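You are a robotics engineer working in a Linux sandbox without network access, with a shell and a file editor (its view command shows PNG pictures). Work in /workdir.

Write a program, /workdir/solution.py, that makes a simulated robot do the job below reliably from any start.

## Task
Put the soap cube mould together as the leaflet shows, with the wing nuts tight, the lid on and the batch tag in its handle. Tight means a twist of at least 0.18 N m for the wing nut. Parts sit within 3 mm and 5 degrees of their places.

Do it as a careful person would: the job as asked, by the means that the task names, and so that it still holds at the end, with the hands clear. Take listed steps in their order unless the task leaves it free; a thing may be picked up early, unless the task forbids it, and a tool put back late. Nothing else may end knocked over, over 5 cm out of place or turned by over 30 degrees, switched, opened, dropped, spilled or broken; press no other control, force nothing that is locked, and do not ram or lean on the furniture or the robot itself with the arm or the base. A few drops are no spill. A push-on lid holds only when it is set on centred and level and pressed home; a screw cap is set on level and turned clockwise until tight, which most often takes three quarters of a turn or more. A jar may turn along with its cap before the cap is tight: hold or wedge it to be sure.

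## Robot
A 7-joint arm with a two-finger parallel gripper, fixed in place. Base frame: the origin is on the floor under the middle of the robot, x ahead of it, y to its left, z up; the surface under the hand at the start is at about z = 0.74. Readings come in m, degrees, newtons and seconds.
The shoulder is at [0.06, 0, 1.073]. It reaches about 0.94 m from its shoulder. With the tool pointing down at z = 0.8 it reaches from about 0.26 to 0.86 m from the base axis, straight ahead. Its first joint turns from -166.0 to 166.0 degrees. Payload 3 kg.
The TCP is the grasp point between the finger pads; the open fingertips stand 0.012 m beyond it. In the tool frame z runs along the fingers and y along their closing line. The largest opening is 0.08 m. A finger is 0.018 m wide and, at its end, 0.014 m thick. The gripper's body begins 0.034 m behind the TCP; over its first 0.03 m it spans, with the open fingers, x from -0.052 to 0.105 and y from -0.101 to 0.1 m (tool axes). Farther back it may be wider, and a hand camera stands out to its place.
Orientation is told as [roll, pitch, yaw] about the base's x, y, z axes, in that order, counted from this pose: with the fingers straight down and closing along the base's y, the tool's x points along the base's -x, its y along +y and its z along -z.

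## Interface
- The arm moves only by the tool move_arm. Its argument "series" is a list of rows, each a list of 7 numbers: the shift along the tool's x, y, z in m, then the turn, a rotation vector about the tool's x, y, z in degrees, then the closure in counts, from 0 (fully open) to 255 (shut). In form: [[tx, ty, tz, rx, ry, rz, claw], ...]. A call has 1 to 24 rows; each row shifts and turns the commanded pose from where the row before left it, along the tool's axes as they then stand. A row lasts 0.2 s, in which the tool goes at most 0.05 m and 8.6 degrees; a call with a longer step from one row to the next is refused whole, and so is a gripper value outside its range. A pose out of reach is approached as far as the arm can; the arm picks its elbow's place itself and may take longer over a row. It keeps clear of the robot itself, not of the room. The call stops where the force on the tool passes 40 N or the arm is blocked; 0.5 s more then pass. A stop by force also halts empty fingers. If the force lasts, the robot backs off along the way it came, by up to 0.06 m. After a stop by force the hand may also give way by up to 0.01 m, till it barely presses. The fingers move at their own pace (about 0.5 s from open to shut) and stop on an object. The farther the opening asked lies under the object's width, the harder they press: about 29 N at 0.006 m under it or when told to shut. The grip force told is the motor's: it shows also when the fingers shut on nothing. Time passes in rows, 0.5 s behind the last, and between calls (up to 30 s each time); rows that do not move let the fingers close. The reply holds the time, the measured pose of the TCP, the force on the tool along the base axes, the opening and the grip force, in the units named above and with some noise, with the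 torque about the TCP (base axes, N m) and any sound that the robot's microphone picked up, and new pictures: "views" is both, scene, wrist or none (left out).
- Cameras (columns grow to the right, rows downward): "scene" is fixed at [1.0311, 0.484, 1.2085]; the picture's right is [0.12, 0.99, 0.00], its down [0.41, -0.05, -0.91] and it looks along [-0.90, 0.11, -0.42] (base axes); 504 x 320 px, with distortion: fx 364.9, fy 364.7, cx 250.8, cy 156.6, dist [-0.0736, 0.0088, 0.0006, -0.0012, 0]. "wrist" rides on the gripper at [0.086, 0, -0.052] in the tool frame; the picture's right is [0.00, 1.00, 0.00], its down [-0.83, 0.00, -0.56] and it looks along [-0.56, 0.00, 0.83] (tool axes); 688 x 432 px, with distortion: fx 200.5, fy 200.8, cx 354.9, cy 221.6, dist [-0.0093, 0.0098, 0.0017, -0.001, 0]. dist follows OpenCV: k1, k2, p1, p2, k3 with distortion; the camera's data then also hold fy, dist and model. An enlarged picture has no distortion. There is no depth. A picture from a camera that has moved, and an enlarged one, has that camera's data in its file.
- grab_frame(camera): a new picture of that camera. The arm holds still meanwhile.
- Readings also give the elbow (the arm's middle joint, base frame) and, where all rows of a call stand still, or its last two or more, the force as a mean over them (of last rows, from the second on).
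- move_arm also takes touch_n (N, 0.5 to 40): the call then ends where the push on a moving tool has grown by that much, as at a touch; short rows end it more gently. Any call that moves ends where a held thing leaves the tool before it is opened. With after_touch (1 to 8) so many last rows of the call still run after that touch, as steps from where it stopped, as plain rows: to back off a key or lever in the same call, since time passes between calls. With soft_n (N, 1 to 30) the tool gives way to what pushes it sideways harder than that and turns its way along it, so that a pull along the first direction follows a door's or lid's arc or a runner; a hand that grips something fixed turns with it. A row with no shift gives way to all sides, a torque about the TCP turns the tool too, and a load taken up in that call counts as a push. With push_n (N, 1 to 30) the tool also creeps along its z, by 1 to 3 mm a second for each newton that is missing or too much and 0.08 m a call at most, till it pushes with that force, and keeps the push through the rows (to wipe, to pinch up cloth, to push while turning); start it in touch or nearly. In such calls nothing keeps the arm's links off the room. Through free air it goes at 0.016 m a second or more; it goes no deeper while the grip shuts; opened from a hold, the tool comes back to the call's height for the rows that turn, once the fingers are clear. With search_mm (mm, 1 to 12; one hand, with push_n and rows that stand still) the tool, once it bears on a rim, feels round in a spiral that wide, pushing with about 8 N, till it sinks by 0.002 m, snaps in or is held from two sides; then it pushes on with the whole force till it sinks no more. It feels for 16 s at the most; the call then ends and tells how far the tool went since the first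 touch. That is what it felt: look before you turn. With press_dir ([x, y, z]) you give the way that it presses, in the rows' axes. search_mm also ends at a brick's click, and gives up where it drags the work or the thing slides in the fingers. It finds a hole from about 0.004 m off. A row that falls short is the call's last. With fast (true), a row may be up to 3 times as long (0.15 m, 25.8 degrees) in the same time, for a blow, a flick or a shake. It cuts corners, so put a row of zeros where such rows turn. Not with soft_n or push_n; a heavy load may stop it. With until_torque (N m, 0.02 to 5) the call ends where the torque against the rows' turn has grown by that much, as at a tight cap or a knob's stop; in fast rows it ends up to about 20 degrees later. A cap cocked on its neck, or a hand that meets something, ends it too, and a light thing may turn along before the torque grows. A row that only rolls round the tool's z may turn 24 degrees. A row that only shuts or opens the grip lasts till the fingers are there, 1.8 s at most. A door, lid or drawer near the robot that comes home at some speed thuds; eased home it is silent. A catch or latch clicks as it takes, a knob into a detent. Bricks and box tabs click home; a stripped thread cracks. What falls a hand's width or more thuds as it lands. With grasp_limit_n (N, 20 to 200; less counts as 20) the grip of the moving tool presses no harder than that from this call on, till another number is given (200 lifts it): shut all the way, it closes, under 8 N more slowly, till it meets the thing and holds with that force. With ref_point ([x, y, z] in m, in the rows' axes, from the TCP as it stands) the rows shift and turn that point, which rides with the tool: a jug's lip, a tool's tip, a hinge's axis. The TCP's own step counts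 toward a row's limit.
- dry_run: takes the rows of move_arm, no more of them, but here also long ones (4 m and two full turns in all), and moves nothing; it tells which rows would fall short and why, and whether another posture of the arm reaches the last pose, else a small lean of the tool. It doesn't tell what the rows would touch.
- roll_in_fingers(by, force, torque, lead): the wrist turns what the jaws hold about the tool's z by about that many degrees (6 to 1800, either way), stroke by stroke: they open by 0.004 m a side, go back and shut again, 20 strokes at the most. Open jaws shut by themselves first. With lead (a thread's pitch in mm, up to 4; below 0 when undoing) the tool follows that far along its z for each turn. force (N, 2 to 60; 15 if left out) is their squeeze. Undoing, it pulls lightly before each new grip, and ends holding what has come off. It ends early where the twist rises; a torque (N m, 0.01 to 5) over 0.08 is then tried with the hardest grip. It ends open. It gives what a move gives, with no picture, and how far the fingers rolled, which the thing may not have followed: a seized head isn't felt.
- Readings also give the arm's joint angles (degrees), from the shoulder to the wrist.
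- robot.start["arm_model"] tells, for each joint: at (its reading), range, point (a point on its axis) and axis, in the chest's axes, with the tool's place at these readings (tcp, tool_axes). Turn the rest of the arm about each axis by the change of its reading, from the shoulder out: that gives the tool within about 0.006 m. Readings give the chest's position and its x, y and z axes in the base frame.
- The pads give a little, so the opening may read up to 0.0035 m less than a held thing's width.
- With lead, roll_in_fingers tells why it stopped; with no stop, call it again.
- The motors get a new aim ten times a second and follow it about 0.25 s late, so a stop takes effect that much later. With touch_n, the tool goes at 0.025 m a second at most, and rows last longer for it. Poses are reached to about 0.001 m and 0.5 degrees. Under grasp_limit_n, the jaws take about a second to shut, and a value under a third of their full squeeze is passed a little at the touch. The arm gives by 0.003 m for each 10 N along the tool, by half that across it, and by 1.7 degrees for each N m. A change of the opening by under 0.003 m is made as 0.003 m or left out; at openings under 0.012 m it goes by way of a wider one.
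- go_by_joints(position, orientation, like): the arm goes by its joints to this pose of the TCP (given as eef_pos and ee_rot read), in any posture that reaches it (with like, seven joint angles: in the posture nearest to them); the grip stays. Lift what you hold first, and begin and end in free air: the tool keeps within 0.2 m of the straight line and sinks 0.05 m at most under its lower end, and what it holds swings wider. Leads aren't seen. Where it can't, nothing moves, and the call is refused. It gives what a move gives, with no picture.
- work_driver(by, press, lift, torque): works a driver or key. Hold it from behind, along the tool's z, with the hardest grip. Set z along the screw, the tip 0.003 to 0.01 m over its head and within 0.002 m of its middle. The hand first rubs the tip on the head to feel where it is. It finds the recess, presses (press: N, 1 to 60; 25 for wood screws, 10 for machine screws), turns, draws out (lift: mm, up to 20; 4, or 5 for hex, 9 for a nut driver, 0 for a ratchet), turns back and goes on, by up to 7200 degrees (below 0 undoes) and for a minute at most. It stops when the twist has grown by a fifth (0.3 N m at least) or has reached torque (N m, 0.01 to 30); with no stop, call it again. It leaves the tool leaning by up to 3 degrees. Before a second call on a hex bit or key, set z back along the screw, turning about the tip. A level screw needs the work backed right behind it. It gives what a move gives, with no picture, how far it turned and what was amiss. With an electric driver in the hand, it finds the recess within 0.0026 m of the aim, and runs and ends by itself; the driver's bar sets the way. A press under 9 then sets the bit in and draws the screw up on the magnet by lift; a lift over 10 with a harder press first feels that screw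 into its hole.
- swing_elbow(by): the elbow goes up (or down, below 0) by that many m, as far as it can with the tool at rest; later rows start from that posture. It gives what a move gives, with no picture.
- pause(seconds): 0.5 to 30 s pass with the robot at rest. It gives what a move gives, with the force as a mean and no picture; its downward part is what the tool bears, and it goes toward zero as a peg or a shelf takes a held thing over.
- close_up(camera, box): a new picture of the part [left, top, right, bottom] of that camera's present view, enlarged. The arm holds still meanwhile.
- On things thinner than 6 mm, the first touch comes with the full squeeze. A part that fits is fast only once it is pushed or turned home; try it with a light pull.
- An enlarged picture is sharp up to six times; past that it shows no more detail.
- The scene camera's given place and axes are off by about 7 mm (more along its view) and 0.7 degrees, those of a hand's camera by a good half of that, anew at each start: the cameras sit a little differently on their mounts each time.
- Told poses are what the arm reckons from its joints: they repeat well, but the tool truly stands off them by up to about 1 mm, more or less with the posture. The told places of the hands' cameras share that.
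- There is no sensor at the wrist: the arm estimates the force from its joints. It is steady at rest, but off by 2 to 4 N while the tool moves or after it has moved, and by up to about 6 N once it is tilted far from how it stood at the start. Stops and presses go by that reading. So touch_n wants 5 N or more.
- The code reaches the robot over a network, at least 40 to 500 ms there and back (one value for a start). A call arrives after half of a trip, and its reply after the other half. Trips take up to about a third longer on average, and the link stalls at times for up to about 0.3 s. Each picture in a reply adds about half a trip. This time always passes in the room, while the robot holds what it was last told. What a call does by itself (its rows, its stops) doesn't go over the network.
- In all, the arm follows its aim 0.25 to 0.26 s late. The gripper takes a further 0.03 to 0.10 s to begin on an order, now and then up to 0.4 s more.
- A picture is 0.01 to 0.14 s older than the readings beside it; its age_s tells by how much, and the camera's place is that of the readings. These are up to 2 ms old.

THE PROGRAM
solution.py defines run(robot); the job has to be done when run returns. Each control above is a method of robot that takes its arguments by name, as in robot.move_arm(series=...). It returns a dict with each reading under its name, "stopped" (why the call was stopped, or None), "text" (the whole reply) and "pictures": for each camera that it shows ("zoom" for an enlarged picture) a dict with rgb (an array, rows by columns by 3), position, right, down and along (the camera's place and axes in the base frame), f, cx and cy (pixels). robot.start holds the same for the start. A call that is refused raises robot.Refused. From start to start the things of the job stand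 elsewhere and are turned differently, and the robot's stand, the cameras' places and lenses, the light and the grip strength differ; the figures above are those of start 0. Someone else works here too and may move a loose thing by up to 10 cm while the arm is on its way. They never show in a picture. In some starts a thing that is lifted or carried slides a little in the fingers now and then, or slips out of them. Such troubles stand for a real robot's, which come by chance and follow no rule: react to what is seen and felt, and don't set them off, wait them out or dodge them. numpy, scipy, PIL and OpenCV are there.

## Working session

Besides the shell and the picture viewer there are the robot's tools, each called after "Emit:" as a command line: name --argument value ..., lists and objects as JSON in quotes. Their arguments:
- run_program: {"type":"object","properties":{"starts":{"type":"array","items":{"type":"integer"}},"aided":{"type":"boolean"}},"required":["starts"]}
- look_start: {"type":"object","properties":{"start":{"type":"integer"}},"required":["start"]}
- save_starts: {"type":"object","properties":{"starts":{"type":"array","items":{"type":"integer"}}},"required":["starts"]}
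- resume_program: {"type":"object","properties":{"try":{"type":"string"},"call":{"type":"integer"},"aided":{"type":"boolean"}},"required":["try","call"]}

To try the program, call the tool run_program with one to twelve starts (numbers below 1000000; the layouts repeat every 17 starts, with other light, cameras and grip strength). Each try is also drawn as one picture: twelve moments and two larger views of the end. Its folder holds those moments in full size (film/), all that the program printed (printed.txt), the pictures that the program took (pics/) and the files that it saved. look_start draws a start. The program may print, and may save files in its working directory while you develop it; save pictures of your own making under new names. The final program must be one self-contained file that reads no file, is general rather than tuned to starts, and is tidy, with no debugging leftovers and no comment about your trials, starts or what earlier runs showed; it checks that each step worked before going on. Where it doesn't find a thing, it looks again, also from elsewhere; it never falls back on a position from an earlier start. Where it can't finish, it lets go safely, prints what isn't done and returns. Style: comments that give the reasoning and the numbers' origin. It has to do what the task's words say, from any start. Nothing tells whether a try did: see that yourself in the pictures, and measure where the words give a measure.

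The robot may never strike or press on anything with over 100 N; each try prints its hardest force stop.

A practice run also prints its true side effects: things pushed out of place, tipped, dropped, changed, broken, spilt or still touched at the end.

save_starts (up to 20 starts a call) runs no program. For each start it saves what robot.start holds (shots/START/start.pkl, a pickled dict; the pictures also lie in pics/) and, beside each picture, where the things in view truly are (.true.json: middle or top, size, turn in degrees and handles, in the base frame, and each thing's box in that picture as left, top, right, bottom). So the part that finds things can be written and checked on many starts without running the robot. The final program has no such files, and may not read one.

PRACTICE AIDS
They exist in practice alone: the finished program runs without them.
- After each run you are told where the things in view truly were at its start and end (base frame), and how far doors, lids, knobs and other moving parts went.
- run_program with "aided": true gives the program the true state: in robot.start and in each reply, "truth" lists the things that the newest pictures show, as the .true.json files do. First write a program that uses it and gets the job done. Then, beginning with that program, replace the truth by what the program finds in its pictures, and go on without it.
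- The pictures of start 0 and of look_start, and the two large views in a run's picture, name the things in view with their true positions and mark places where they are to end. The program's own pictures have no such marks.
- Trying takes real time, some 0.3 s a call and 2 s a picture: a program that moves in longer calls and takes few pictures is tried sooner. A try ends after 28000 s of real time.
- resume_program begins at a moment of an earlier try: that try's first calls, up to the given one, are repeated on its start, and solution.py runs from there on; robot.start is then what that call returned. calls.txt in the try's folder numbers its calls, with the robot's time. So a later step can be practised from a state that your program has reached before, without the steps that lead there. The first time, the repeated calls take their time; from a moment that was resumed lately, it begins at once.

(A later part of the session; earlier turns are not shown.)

```bash
cd /workdir && ls && wc -l src/*.py && cat src/a_head.py src/b_shapes.py src/c_vision.py
```

```text
dev
m1.png
m2.png
m3.png
m4.png
mont.py
pics
runs
shots
solution.py
src
start0
truth_list.txt
   98 src/a_head.py
  264 src/b_shapes.py
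  280 src/c_vision.py
  240 src/d_arm.py
  195 src/e_find.py
   95 src/f_plan.py
  209 src/g_bench.py
  131 src/h_build.py
  277 src/i_nuts.py
   55 src/z_run.py
 1844 total
"""Puts the soap cube mould together in the order of its leaflet.

The fits between the parts are about half a millimetre, finer than the cameras' told places and the
arm's told pose. So every part is described by its edges (sizes measured on the kit), the hand camera
is calibrated on the mould's base, and before each insertion the held part and its seat are measured
in the same picture, where those errors cancel.

Lengths are in m and angles in degrees, except in the parts' drawings, which are in mm.
A pose is a 4 x 4 matrix in the robot's base frame.
"""
import contextlib
import functools
import itertools

import cv2
import numpy as np
from scipy import ndimage
from scipy.optimize import least_squares
from scipy.spatial import ConvexHull
from scipy.spatial.transform import Rotation

MM = 0.001
TABLE = 0.74  # the height of the table, as the task gives it


# ---------------------------------------------------------------------------------------- poses

def pose(position=(0, 0, 0), rotation=None):
    matrix = np.eye(4)
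    matrix[:3, 3] = position
    if rotation is not None:
        matrix[:3, :3] = rotation
    return matrix


def shift(x=0.0, y=0.0, z=0.0):
    return pose((x, y, z))


def turn(axis, degrees):
    return pose(rotation=Rotation.from_euler(axis, degrees, degrees=True).as_matrix())


def inv(matrix):
    return np.linalg.inv(matrix)


def from_step(step):
    """The pose of a step: three shifts and a rotation vector in degrees."""
    return pose(step[:3], Rotation.from_rotvec(step[3:], degrees=True).as_matrix())


def to_step(matrix):
    return np.r_[matrix[:3, 3], Rotation.from_matrix(matrix[:3, :3]).as_rotvec(degrees=True)]


def apply(matrix, points):
    return np.asarray(points) @ matrix[:3, :3].T + matrix[:3, 3]


def unit(vectors):
    return vectors / (np.linalg.norm(vectors, axis=-1, keepdims=True) + 1e-12)


def wrap(degrees, period=360):
    return (degrees + period / 2) % period - period / 2


def heading(vector):
    return np.degrees(np.arctan2(vector[1], vector[0]))


def yaw_of(matrix):
    return heading(matrix[:3, 0])


def tilt_of(matrix):
    return np.degrees(np.arccos(np.clip(matrix[2, 2], -1, 1)))


def standing(position, yaw):
    return pose(position) @ turn('z', yaw)


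def upright(matrix):
    return standing(matrix[:3, 3], yaw_of(matrix))


def raised(matrix, height):
    return shift(z=height) @ matrix


def distance(a, b):
    return np.linalg.norm(a[:3, 3] - b[:3, 3])


DOWN = turn('y', 180)  # the tool's axes at roll = pitch = yaw = 0


# ------------------------------------------------------------------------------ the parts' drawings

class Shape:
    """A thing as a camera sees it: pieces of edge, round rods, and convex solids that hide edges.

    It is drawn in mm, with the origin in the middle of its foot, x along it and z up.
    """
    FACES = 12  # every solid is padded to this many faces, so that all are tested in one array

    def __init__(self, name, size, piece=7.0):
        self.name, self.size, self.piece = name, np.array(size) * MM, piece
        self.points, self.reaches = np.zeros((0, 3)), np.zeros((0, 3))
        self.solids, self.rods = np.zeros((0, self.FACES, 4)), []

    def line(self, a, b):
        a, b = np.array(a, float), np.array(b, float)
        count = max(1, round(np.linalg.norm(b - a) / self.piece))
        along = (np.arange(count)[:, None] + 0.5) / count
        self._add(a + along * (b - a), np.tile(0.3 * (b - a) / count, (count, 1)))

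    def loop(self, corners):
        for a, b in zip(corners, [*corners[1:], corners[0]]):
            self.line(a, b)

    def rectangle(self, half_x, half_y, z, y=0.0):
        self.loop([(i * half_x, y + j * half_y, z) for i, j in ((1, 1), (-1, 1), (-1, -1), (1, -1))])

    def ring(self, centre, radius, count=12):
        angle = (np.arange(count) + 0.5) * 2 * np.pi / count
        spoke = radius * np.c_[np.cos(angle), np.sin(angle), 0 * angle]
        self._add(centre + spoke, 0.12 * np.cross((0, 0, 1), spoke))

    def solid(self, corners):
        # 0.15 mm undersize, so that a solid doesn't hide its own visible edges.
        faces = np.unique(ConvexHull(np.array(corners, float)).equations.round(5), axis=0)
        faces[:, 3] = (faces[:, 3] + 0.15) * MM
        self.solids = np.concatenate([self.solids, [np.resize(faces, (self.FACES, 4))]])

    def block(self, xs, ys, zs):
        self.solid(list(itertools.product(xs, ys, zs)))

    def prism(self, xs, ys, zs):
        """A block with all its edges."""
        self.block(xs, ys, zs)
        for a, b in itertools.combinations(itertools.product(xs, ys, zs), 2):
            if np.count_nonzero(np.subtract(a, b)) == 1:
                self.line(a, b)

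    def box(self, half_x, half_y, low, high):
        self.prism((-half_x, half_x), (-half_y, half_y), (low, high))

    def rod(self, x, y, heights, radii):
        """An upright cylinder or cone: where its outline lies depends on the camera."""
        angles = np.arange(10) * np.pi / 5
        self.solid([(x + r * np.cos(a), y + r * np.sin(a), z) for z, r in zip(heights, radii) for a in angles])
        count = max(2, round((heights[1] - heights[0]) / self.piece))
        for part in (np.arange(count) + 0.5) / count:
            z, radius = (np.interp(part, (0, 1), ends) for ends in (heights, radii))
            self.rods.append(np.array([x, y, z, radius, 0.3 * (heights[1] - heights[0]) / count]) * MM)

    def _add(self, points, reaches):
        self.points = np.r_[self.points, points * MM]
        self.reaches = np.r_[self.reaches, reaches * MM]

    def edges(self, eye):
        """The middles and half lengths of all pieces of edge, for a camera at `eye` (shape's frame)."""
        if not self.rods:
            return self.points, self.reaches
        rods = np.array(self.rods)
        side = unit(np.cross((0, 0, 1), eye - rods[:, :3])) * rods[:, 3:4]
        up = rods[:, 4:] * (0, 0, 1)
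        return np.r_[self.points, rods[:, :3] + side, rods[:, :3] - side], np.r_[self.reaches, up, up]

    def corners(self):
        x, y, z = self.size
        return np.array(list(itertools.product((-x / 2, x / 2), (-y / 2, y / 2), (0, z))))


CROSS_X = (-61.1, -20.4, 20.4, 61.1)  # where the short dividers stand: five cells along the mould
CROSS_Y = (-20.5, 20.5)               # where the long dividers stand: three cells across it
STUD_X, STUD_Y, STUD_TOP = 124.7, 70.0, 68.5
END_GROOVE_X = 106.2                  # the middle of the grooves that take the short walls
WALL_HEIGHT, BAR_HEIGHT, BASE_HEIGHT, LINER = 50.0, 10.0, 20.0, 0.7
DIVIDER_HEIGHT, RIB_HEIGHT, LID_HEIGHT, SLOT_DEPTH = 44.0, 6.0, 36.0, 13.8
HUB_HEIGHT, THROAT = 10.1, 4.0


def slot(x):
    """A divider's slot: 4 mm wide, with a 6.6 mm mouth. (mouth, side, side, mouth) along x."""
    return x - 3.3, x - 2, x + 2, x + 3.3


def teeth(half, cuts):
    """What is left between the cuts, each as (mouth, side, side, mouth) along x."""
    return np.r_[-half, -half, np.ravel(cuts), half, half].reshape(-1, 4)[:, [1, 0, 3, 2]]


def draw_wall(name, length, thickness, cuts, depth):
    """A wall with upright grooves in its -y face; they widen in their top 4 mm."""
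    shape = Shape(name, (length, thickness, WALL_HEIGHT))
    half, back, top, throat = length / 2, thickness / 2, WALL_HEIGHT, WALL_HEIGHT - THROAT
    floor = depth - back
    shape.block((-half, half), (floor, back), (0, top))
    outline = [(half, back, top), (-half, back, top)]
    for mouth_0, side_0, side_1, mouth_1 in teeth(half, cuts):
        profile = ((side_0, 0), (side_0, throat), (mouth_0, top), (mouth_1, top), (side_1, throat), (side_1, 0))
        shape.solid([(x, y, z) for x, z in profile for y in (-back, floor + 1)])
        outline += [(mouth_0, floor, top), (mouth_0, -back, top), (mouth_1, -back, top), (mouth_1, floor, top)]
        shape.line((side_0, -back, 0), (side_1, -back, 0))
        for side, mouth in ((side_0, mouth_0), (side_1, mouth_1)):
            shape.line((side, -back, 0), (side, -back, throat))
            shape.line((side, -back, throat), (mouth, -back, top))
            if side != mouth:
                shape.line((side, -back, throat), (side, floor, throat))
    shape.loop(outline)
    shape.line((-half, back, 0), (half, back, 0))
    for x in (-half, half):
        shape.line((x, back, 0), (x, back, top))
        shape.line((x, back, 0), (x, -back, 0))
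    return shape


def draw_long_wall():
    wide = (98.3, 99.6, 112.75, 112.75)  # only its inner side has a lead-in
    shape = draw_wall('long wall', 276, 20, [[-x for x in wide[::-1]], *map(slot, CROSS_X), wide], 6.0)
    for x in (-STUD_X, STUD_X):
        shape.ring((x, 0, WALL_HEIGHT), 4.6)
    return shape


def draw_divider(name, length, crossings, slots_up):
    """A 3 mm plate, 44 mm high, slotted to half its height."""
    shape = Shape(name, (length, 3, 44))
    half = length / 2
    spine, rim = (0, 44) if slots_up else (44, 0)
    throat = rim + (-3 if slots_up else 3)
    shape.block((-half, half), (-1.5, 1.5), (spine, 22))
    outline = [(half, spine), (-half, spine)]
    for mouth_0, side_0, side_1, mouth_1 in teeth(half, [slot(x) for x in crossings]):
        shape.block((mouth_0, mouth_1), (-1.5, 1.5), (spine, rim))
        outline += [(side_0, 22), (side_0, throat), (mouth_0, rim), (mouth_1, rim), (side_1, throat), (side_1, 22)]
    for y in (-1.5, 1.5):
        shape.loop([(x, y, z) for x, z in outline])
    for x, z in outline:
        if z == 44:
            shape.line((x, -1.5, z), (x, 1.5, z))
    return shape


def draw_plain(name, size, piece=7.0):
    shape = Shape(name, size, piece)
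    shape.box(size[0] / 2, size[1] / 2, 0, size[2])
    return shape


def draw_bar():
    shape = draw_plain('clamp bar', (172, 35.8, BAR_HEIGHT))
    for x in (-STUD_Y, STUD_Y):
        shape.ring((x, 0, BAR_HEIGHT), 4.8)
    return shape


def draw_base():
    """Unlike the others it has its origin in its top face, on which the mould is built."""
    shape = Shape('base', (290, 180, STUD_TOP))
    shape.box(144.8, 89.8, -16.5, 0)
    shape.rectangle(100.15, 60.15, LINER)
    for x, y in itertools.product((-STUD_X, STUD_X), (-STUD_Y, STUD_Y)):
        shape.rod(x, y, (0, STUD_TOP - 1), (4, 4))
        shape.ring((x, y, STUD_TOP), 3, 8)
    return shape


def draw_lid():
    """The pane is clear: it hides nothing, and the ribs under it show."""
    shape = Shape('lid', (209, 160, LID_HEIGHT))
    for z in (RIB_HEIGHT, RIB_HEIGHT + 4):
        shape.rectangle(104.5, 79.9, z)
    for y in (-53.4, 53.4):
        shape.rectangle(98.2, 4.9, RIB_HEIGHT, y)
    shape.box(46, 9.5, RIB_HEIGHT + 4, LID_HEIGHT)
    shape.rectangle(38, 2.65, LID_HEIGHT)
    return shape


def draw_nut():
    shape = Shape('wing nut', (33, 17, 19), piece=3.0)
    shape.rod(0, 0, (0, HUB_HEIGHT), (8.3, 7.5))
    for z, radius in ((0, 8.3), (HUB_HEIGHT, 7.5)):
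        shape.ring((0, 0, z), radius, 16)
        shape.ring((0, 0, z), 4.25)
    wing = ((6.7, HUB_HEIGHT), (10.6, 19.0), (14.4, 19.0), (16.5, 14.4), (13.8, 6.2), (8.0, 3.2))
    for side in (-1, 1):
        shape.solid([(side * x, y, z) for x, z in wing for y in (-1.7, 1.7)])
        for (x0, z0), (x1, z1) in zip(wing, wing[1:]):
            shape.line((side * x1, -1.7, z1), (side * x1, 1.7, z1))
            for y in (-1.7, 1.7):
                shape.line((side * x0, y, z0), (side * x1, y, z1))
    return shape


def draw_wrist():
    """All the room that the wrist may take, in the tool's frame: it is 120 mm thick and stands 88 mm off to any side."""
    shape = Shape('wrist', (0, 0, 0))
    shape.rod(0, 0, (-210, -147), (160, 112))
    shape.ring((0, 0, -147), 112, 24)
    return shape


WRIST = draw_wrist()
BASE = draw_base()
LONG_WALL = draw_long_wall()
SHORT_WALL = draw_wall('short wall', 129.7, 11.7, [slot(y) for y in CROSS_Y], 4.5)
LONG_DIVIDER = draw_divider('long divider', 207, CROSS_X, slots_up=True)
SHORT_DIVIDER = draw_divider('short divider', 130, CROSS_Y, slots_up=False)
BAR = draw_bar()
LID = draw_lid()
TAG = draw_plain('batch tag', (74, 2.2, 50), piece=5.0)
NUT = draw_nut()
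RACK = Shape('rack', (0, 0, 0))  # only there to hide a plate's foot, with room for the plate to be off
RACK.block((-130, 130), (-30, 30), (-5, 12.5))


@functools.lru_cache
def draw_hand(opening):
    """The fingers, the body and the camera on its stalk, in the tool's frame; the opening is in mm."""
    shape = Shape('hand', (0, 0, 0))
    inner = opening / 2
    for side in (-1, 1):
        shape.prism((-9.3, 9.3), (side * inner, side * (inner + 14.5)), (-7, 12.3))
        shape.solid([(x, side * (inner + y), z)
                     for x in (-11, 11) for y, z in ((8, -6), (15, -6), (27, -27), (27, -34), (10, -34))])
    shape.prism((-21, 21), (-101, 101), (-42, -34))
    shape.prism((-32, 32), (-101, 101), (-110, -42))
    shape.prism((-52, -32), (-25, 25), (-110, -45))
    shape.prism((32, 105), (-45, 45), (-90, -38))
    return shape


class Part:
    """A shape at a place. Of a part in the mould, `seat` is the place where it belongs."""

    def __init__(self, shape, place, seat=None):
        self.shape, self.place, self.seat = shape, place, seat

    def corners(self):
        return apply(self.place, self.shape.corners())

    def stands_over(self, point, margin):
        return np.max(ConvexHull(self.corners()[:, :2]).equations @ (*point[:2], 1)) < margin

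    def solids(self):
        """The solids as faces (a, b, c, d); inside is where all of a solid's faces give less than zero."""
        return self.shape.solids @ inv(self.place)

    def gap_to(self, others):
        """About the least distance to the other parts."""
        def least(part, solids):
            points = apply(part.place, part.shape.points)
            depths = (points @ solids[..., :3].reshape(-1, 3).T).reshape(len(points), -1, Shape.FACES) + solids[..., 3]
            return depths.max(axis=2).min()

        return min((min(least(self, other.solids()), least(other, self.solids())) for other in others), default=1.0)

# --------------------------------------------------------------------------- pictures and edge fits

def told_camera(picture):
    axes = np.array([picture['right'], picture['down'], picture['along']]).T
    return pose(picture['position'], Rotation.from_matrix(axes).as_matrix())


class View:
    """A picture with its camera's pose, the tool's pose at the time, and the hand's bulk in it."""

    def __init__(self, picture, camera, tool=None, opening=0.0):
        self.rgb = np.asarray(picture['rgb'], np.float32)
        self.focal = np.array([picture['f'], picture.get('fy', picture['f'])])
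        self.centre = np.array([picture['cx'], picture['cy']])
        self.dist = picture.get('dist')
        self.extent = np.array(self.rgb.shape[1::-1])
        self.camera, self.tool = camera, tool
        self.hand = np.zeros((0, Shape.FACES, 4))
        if tool is not None:
            # 1 mm oversize, so that no edge of the hand is taken for a part's.
            solids = Part(draw_hand(round(opening / MM)), tool).solids() - (0, 0, 0, MM)
            self.hand = solids[(solids @ camera[:, 3]).max(axis=1) > 0]

    @property
    def eye(self):
        return self.camera[:3, 3]

    def project(self, points):
        local = (np.asarray(points) - self.eye) @ self.camera[:3, :3]
        # What lies behind the camera is thrown far out of the picture.
        xy = np.where(local[..., 2:] > 0.005, local[..., :2] / np.maximum(local[..., 2:], 0.005), 9.0)
        if self.dist is not None:
            k1, k2, p1, p2 = self.dist[:4]
            x, y = xy[..., 0], xy[..., 1]
            r = np.minimum(x * x + y * y, 2.0 * np.sum((self.extent / 2 / self.focal) ** 2))
            gain = 1 + k1 * r + k2 * r * r
            xy = np.stack([x * gain + 2 * p1 * x * y + p2 * (r + 2 * x * x),
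                           y * gain + 2 * p2 * x * y + p1 * (r + 2 * y * y)], -1)
        return xy * self.focal + self.centre

    def inside(self, pixels, margin=2):
        return np.all((pixels > margin) & (pixels < self.extent - 1 - margin), axis=-1)

    def sample(self, pixels):
        """Colours at a two-dimensional array of pixels."""
        return cv2.remap(self.rgb, pixels.astype(np.float32), None, cv2.INTER_LINEAR, borderMode=cv2.BORDER_REPLICATE)

    def shows(self, pixels):
        """Which pixels lie in the picture and not on the hand, which is looked for at every fourth one."""
        grid = np.stack(np.meshgrid(*(np.arange(0, size + 4, 4) for size in self.extent)), axis=-1)
        rays = np.dstack([(grid - self.centre) / self.focal, np.ones(grid.shape[:2])])
        on_hand = self.hidden(apply(self.camera, rays.reshape(-1, 3)), self.hand).reshape(grid.shape[:2])
        column, row = np.moveaxis(np.rint(np.clip(pixels, 0, self.extent) / 4).astype(int), -1, 0)
        return self.inside(pixels) & ~ndimage.binary_dilation(on_hand)[row, column]

    def hidden(self, points, solids):
        """Which points have one of the solids between them and the camera."""
        if not len(solids):
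            return np.zeros(len(points), bool)
        start = (solids[..., :3] @ self.eye + solids[..., 3]).astype(np.float32)
        rate = ((points - self.eye) @ solids[..., :3].reshape(-1, 3).T).astype(np.float32).reshape(-1, *start.shape)
        crossing = -start / np.where(np.abs(rate) < 1e-9, np.float32(1e-9), rate)
        enter = np.where(rate <= -1e-9, crossing, 0).max(axis=2)
        leave = np.where(rate > -1e-9, crossing, 1).min(axis=2)
        return (np.maximum(enter, 0) < np.minimum(leave, 1)).any(axis=1)


class Edges:
    """The visible edge pieces of some parts in one view, and the colour steps found across each."""
    STEP = 0.5      # px between the samples of a profile
    FAINT = 0.012   # colour change per px, as a part of the brightness, that is just told from grain

    def __init__(self, view, parts, others, reach):
        self.view = view
        points, reaches, owners, crosswise = [], [], [], []
        for index, part in enumerate(parts):
            middles, halves = part.shape.edges(apply(inv(part.place), view.eye))
            points.append(apply(part.place, middles))
            reaches.append(halves @ part.place[:3, :3].T)
            owners.append(np.full(len(middles), index))
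            crosswise.append(np.abs(unit(halves)[:, 0]) < 0.7)
        points, reaches, owners, crosswise = (np.concatenate(each) for each in (points, reaches, owners, crosswise))
        pixels = view.project(points)
        along = view.project(points + reaches) - pixels
        keep = view.inside(pixels, 4) & (np.linalg.norm(along, axis=1) > 0.25)
        solids = np.concatenate([view.hand, *(part.solids() for part in [*parts, *others])])
        keep[keep] = ~view.hidden(points[keep], solids)
        self.points, self.pixels, self.owners, along = points[keep], pixels[keep], owners[keep], along[keep]
        self.normals, self.crosswise = unit(along[:, ::-1] * (1, -1)), crosswise[keep]
        self.pixel_size = np.linalg.norm(self.points - view.eye, axis=1) / view.focal[0]
        if keep.any():
            self._find_steps(along, min(60, 3 + reach / self.pixel_size.min()))

    def _find_steps(self, along, span):
        count = int(span / self.STEP) + 4
        self.offsets = np.arange(-count, count + 1) * self.STEP
        across = self.pixels[:, None] + self.offsets[:, None] * self.normals[:, None]
        profile = np.mean([self.view.sample(across + part * along[:, None]) for part in np.linspace(-1, 1, 5)], axis=0)
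        slope = np.linalg.norm(ndimage.gaussian_filter1d(profile, 1.4, axis=1, order=1), axis=2) / self.STEP
        contrast = slope / (np.linalg.norm(profile, axis=2) + 40)
        before, after = np.roll(slope, 1, axis=1), np.roll(slope, -1, axis=1)
        peak = (slope > before) & (slope >= after) & (contrast > 0.5 * self.FAINT) & self.view.inside(across)
        peak[:, [0, -1]] = False
        # A parabola through three samples places each step to about a twentieth of a pixel.
        self.steps = self.offsets + 0.5 * self.STEP * (before - after) / np.minimum(before - 2 * slope + after, -1e-6)
        self.strength = np.where(peak, contrast ** 2 / (contrast ** 2 + (2 * self.FAINT) ** 2), 0)

    def jacobian(self, pivot):
        """How many px each piece moves across itself for a step (m, degrees) made in the pivot's frame."""
        local = apply(inv(pivot), self.points)
        moves = [np.tile(axis, (len(local), 1)) for axis in np.eye(3)]
        moves += [np.cross(axis, local) * np.pi / 180 for axis in np.eye(3)]
        tiny = 1e-5
        return np.stack([np.sum((self.view.project(self.points + tiny * move @ pivot[:3, :3].T) - self.pixels)
                                * self.normals, axis=1) / tiny for move in moves], axis=1)

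    def votes(self, steps, jacobian, blur):
        """For each step, the sum of the strengths found where it would move the pieces."""
        moving = np.any(jacobian, axis=1)
        width = np.maximum(0.7, blur / self.pixel_size[moving, None]) / self.STEP
        strength, table = self.strength[moving], self.strength[moving]
        for k in range(1, min(int(2.5 * width.max(initial=0)) + 1, len(self.offsets))):
            weight = np.exp(-0.5 * (k / width) ** 2)
            table[:, k:] = np.maximum(table[:, k:], weight * strength[:, :-k])
            table[:, :-k] = np.maximum(table[:, :-k], weight * strength[:, k:])
        moved = steps @ jacobian[moving].T.astype(np.float32)
        index = np.clip(np.rint((moved - self.offsets[0]) / self.STEP).astype(np.int32), 0, len(self.offsets) - 1)
        return table[np.arange(len(table)), index].sum(axis=-1)

    def match(self, moved, width):
        """The best step near each expected move: its distance from there (px) and its weight."""
        gaps = self.steps - moved[:, None]
        weights = self.strength * np.exp(-0.5 * np.minimum(gaps / np.reshape(width, (-1, 1)), 20) ** 2)
        rows, best = np.arange(len(moved)), weights.argmax(axis=1)
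        return np.where(weights[rows, best] > 0, gaps[rows, best], 0), weights[rows, best]


class Freedom:
    """A way in which some parts may be off together, in all views or in just one.

    `spread` is how far (m, degrees, along and about the pivot's axes) they may be expected to be off;
    a zero holds that direction. `search` is how far to try every pose first, which keeps a row of like
    edges from catching the fit.
    """

    def __init__(self, parts, spread, search=None, pivot=None, view=None):
        self.parts, self.view, self.search = parts, view, search
        self.pivot = parts[0].place if pivot is None else pivot
        self.spread = np.maximum(spread, 1e-7)
        self.step = np.zeros(6)

    @property
    def motion(self):
        return self.pivot @ from_step(self.step) @ inv(self.pivot)

    def moves(self, part, view):
        return part in self.parts and self.view in (None, view)


class Fit:
    """Moves parts by their freedoms until their edges lie on the colour steps in the views.

    The freedoms are searched in their order; `others` only hide edges.
    """

    def __init__(self, views, freedoms, others=()):
        self.views, self.freedoms, self.others = views, freedoms, others
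        self.parts = list(dict.fromkeys(part for freedom in freedoms for part in freedom.parts))
        self.owners, self.weights, self.crosswise = np.zeros(0, int), np.zeros(0), np.zeros(0, bool)
        for freedom in freedoms:
            if freedom.search is not None:
                self._search(freedom)
        for slack in (0.8 * MM, 0.25 * MM):
            self._settle(slack)

    def place_of(self, part, view=None):
        place = part.place
        for freedom in reversed(self.freedoms):
            if freedom.moves(part, view):
                place = freedom.motion @ place
        return place

    def found(self, parts):
        """How many visible edge pieces of these parts were found, and how many there are."""
        mine = np.isin(self.owners, [self.parts.index(part) for part in parts])
        return self.weights[mine].sum(), mine.sum()

    def support_of(self, parts):
        """The share of their visible edges that was found, 0 to 1; a handful of edges proves nothing."""
        found, count = self.found(parts)
        return found / max(count, 20)

    def merit_of(self, parts):
        """For choosing between poses: an edge that isn't found counts against one, or the one that shows most would win."""
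        found, count = self.found(parts)
        return found - 0.36 * count

    @property
    def place(self):
        return self.place_of(self.parts[0])

    @property
    def support(self):
        return self.support_of(self.parts)

    @property
    def cross_support(self):
        """The support of the edges across a part. Its long edges fit as well when it is shifted along them."""
        return self.weights[self.crosswise].sum() / max(self.crosswise.sum(), 4)

    def _edges(self, reach, freedoms):
        """For each view: the edges, and how they move with these freedoms."""
        for view in self.views:
            edges = Edges(view, [Part(part.shape, self.place_of(part, view)) for part in self.parts], self.others, reach)
            if len(edges.points):
                moved = (np.array([freedom.moves(part, view) for part in self.parts]) for freedom in freedoms)
                yield edges, np.hstack([edges.jacobian(freedom.motion @ freedom.pivot) * mask[edges.owners, None]
                                        for freedom, mask in zip(freedoms, moved)])

    def _search(self, freedom):
        arm = max(np.linalg.norm(part.shape.size[:2]) / 2 for part in freedom.parts) * np.pi / 180
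        lengths = np.array(freedom.search) * (1, 1, 1, arm, arm, arm)
        # A grid of some 4000 poses, evenly spaced in what they move the edges by.
        pitch = max(0.3 * MM, (np.prod(2 * lengths[lengths > 0]) / 4000) ** (1 / np.count_nonzero(lengths)))
        axes = [np.linspace(-far, far, 2 * int(np.ceil(length / pitch)) + 1) for far, length in zip(freedom.search, lengths)]
        grid = np.stack(np.meshgrid(*axes), -1).reshape(-1, 6).astype(np.float32)
        votes = -0.5 * np.sum((grid / freedom.spread) ** 2, axis=1)
        for edges, jacobian in self._edges(np.linalg.norm(lengths), [freedom]):
            votes += edges.votes(grid, jacobian, 0.6 * pitch)
        freedom.step = grid[np.argmax(votes)].astype(float)

    def _settle(self, slack):
        found = list(self._edges(3 * slack, self.freedoms))
        if not found:
            return
        steps = np.concatenate([freedom.step for freedom in self.freedoms])
        prior = np.diag(np.concatenate([freedom.spread for freedom in self.freedoms]) ** -2.0)
        change = np.zeros_like(steps)
        for narrowing in (1.5, 1.0, 1.0, 0.8, 0.7, 0.7):
            normal, pull = prior.copy(), -prior @ (steps + change)
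            for edges, jacobian in found:
                gaps, weights = edges.match(jacobian @ change, narrowing * np.hypot(0.8, slack / edges.pixel_size))
                # A step is placed to 0.4 px and drawn to 0.1 mm; neighbours share their errors, hence the 4.
                weights = weights / (4 * (0.4 ** 2 + (0.1 * MM / edges.pixel_size) ** 2))
                normal += (jacobian.T * weights) @ jacobian
                pull += (jacobian.T * weights) @ gaps
            change += np.linalg.solve(normal, pull)
        for freedom, step, doubt in zip(self.freedoms, change.reshape(-1, 6), np.diag(np.linalg.inv(normal)).reshape(-1, 6)):
            freedom.step, freedom.doubt = to_step(from_step(freedom.step) @ from_step(step)), np.sqrt(doubt)
        self.owners = np.concatenate([edges.owners for edges, _ in found])
        self.crosswise = np.concatenate([edges.crosswise for edges, _ in found])
        self.weights = np.concatenate([edges.match(jacobian @ change, np.hypot(1.0, 0.4 * MM / edges.pixel_size))[1]
                                       for edges, jacobian in found])


def fit_part(part, views, spread, search=None, others=()):
    return Fit(views, [Freedom([part], spread, search)], others)


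def calibrate(views, base, mount):
    """The hand camera's true pose on the tool and the base's pose, from views of the base."""
    sightings = []
    for view in views:
        fit = fit_part(Part(BASE, base), [view], (0.01, 0.01, 0.01, 1, 1, 2), (0.01, 0.01, 0.008, 0, 0, 1.5))
        fit = fit_part(Part(BASE, fit.place), [view], (0.005, 0.005, 0.005, 1, 1, 1), (0.002, 0.002, 0, 0.6, 0.6, 0))
        if fit.support > 0.5:
            sightings.append((view.tool, inv(view.camera) @ fit.place))
    if len(sightings) < 4:
        raise Trouble('the base was not seen well enough')

    def misfits(steps):
        # The arm stands about 0.5 mm and 0.1 degree off its told pose; the camera 4 mm and 0.4 degree off its own.
        place, camera = base @ from_step(steps[:6]), mount @ from_step(steps[6:])
        offsets = [to_step(inv(tool) @ place @ inv(seen) @ inv(camera)) for tool, seen in sightings]
        return np.r_[np.ravel(offsets / np.repeat((0.5 * MM, 0.1), 3)), steps[6:] / np.repeat((4 * MM, 0.4), 3)]

    result = least_squares(misfits, np.zeros(12), x_scale=np.tile(np.repeat((MM, 0.1), 3), 2), loss='soft_l1')
    dbg('  mount', mmdeg(result.x[6:]), 'base', (base @ from_step(result.x[:6]))[:3, 3] * 1e3, 'tilt', tilt_of(base @ from_step(result.x[:6])), 'rms', np.std(result.fun), np.abs(result.fun).max())
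    return base @ from_step(result.x[:6]), mount @ from_step(result.x[6:])
```

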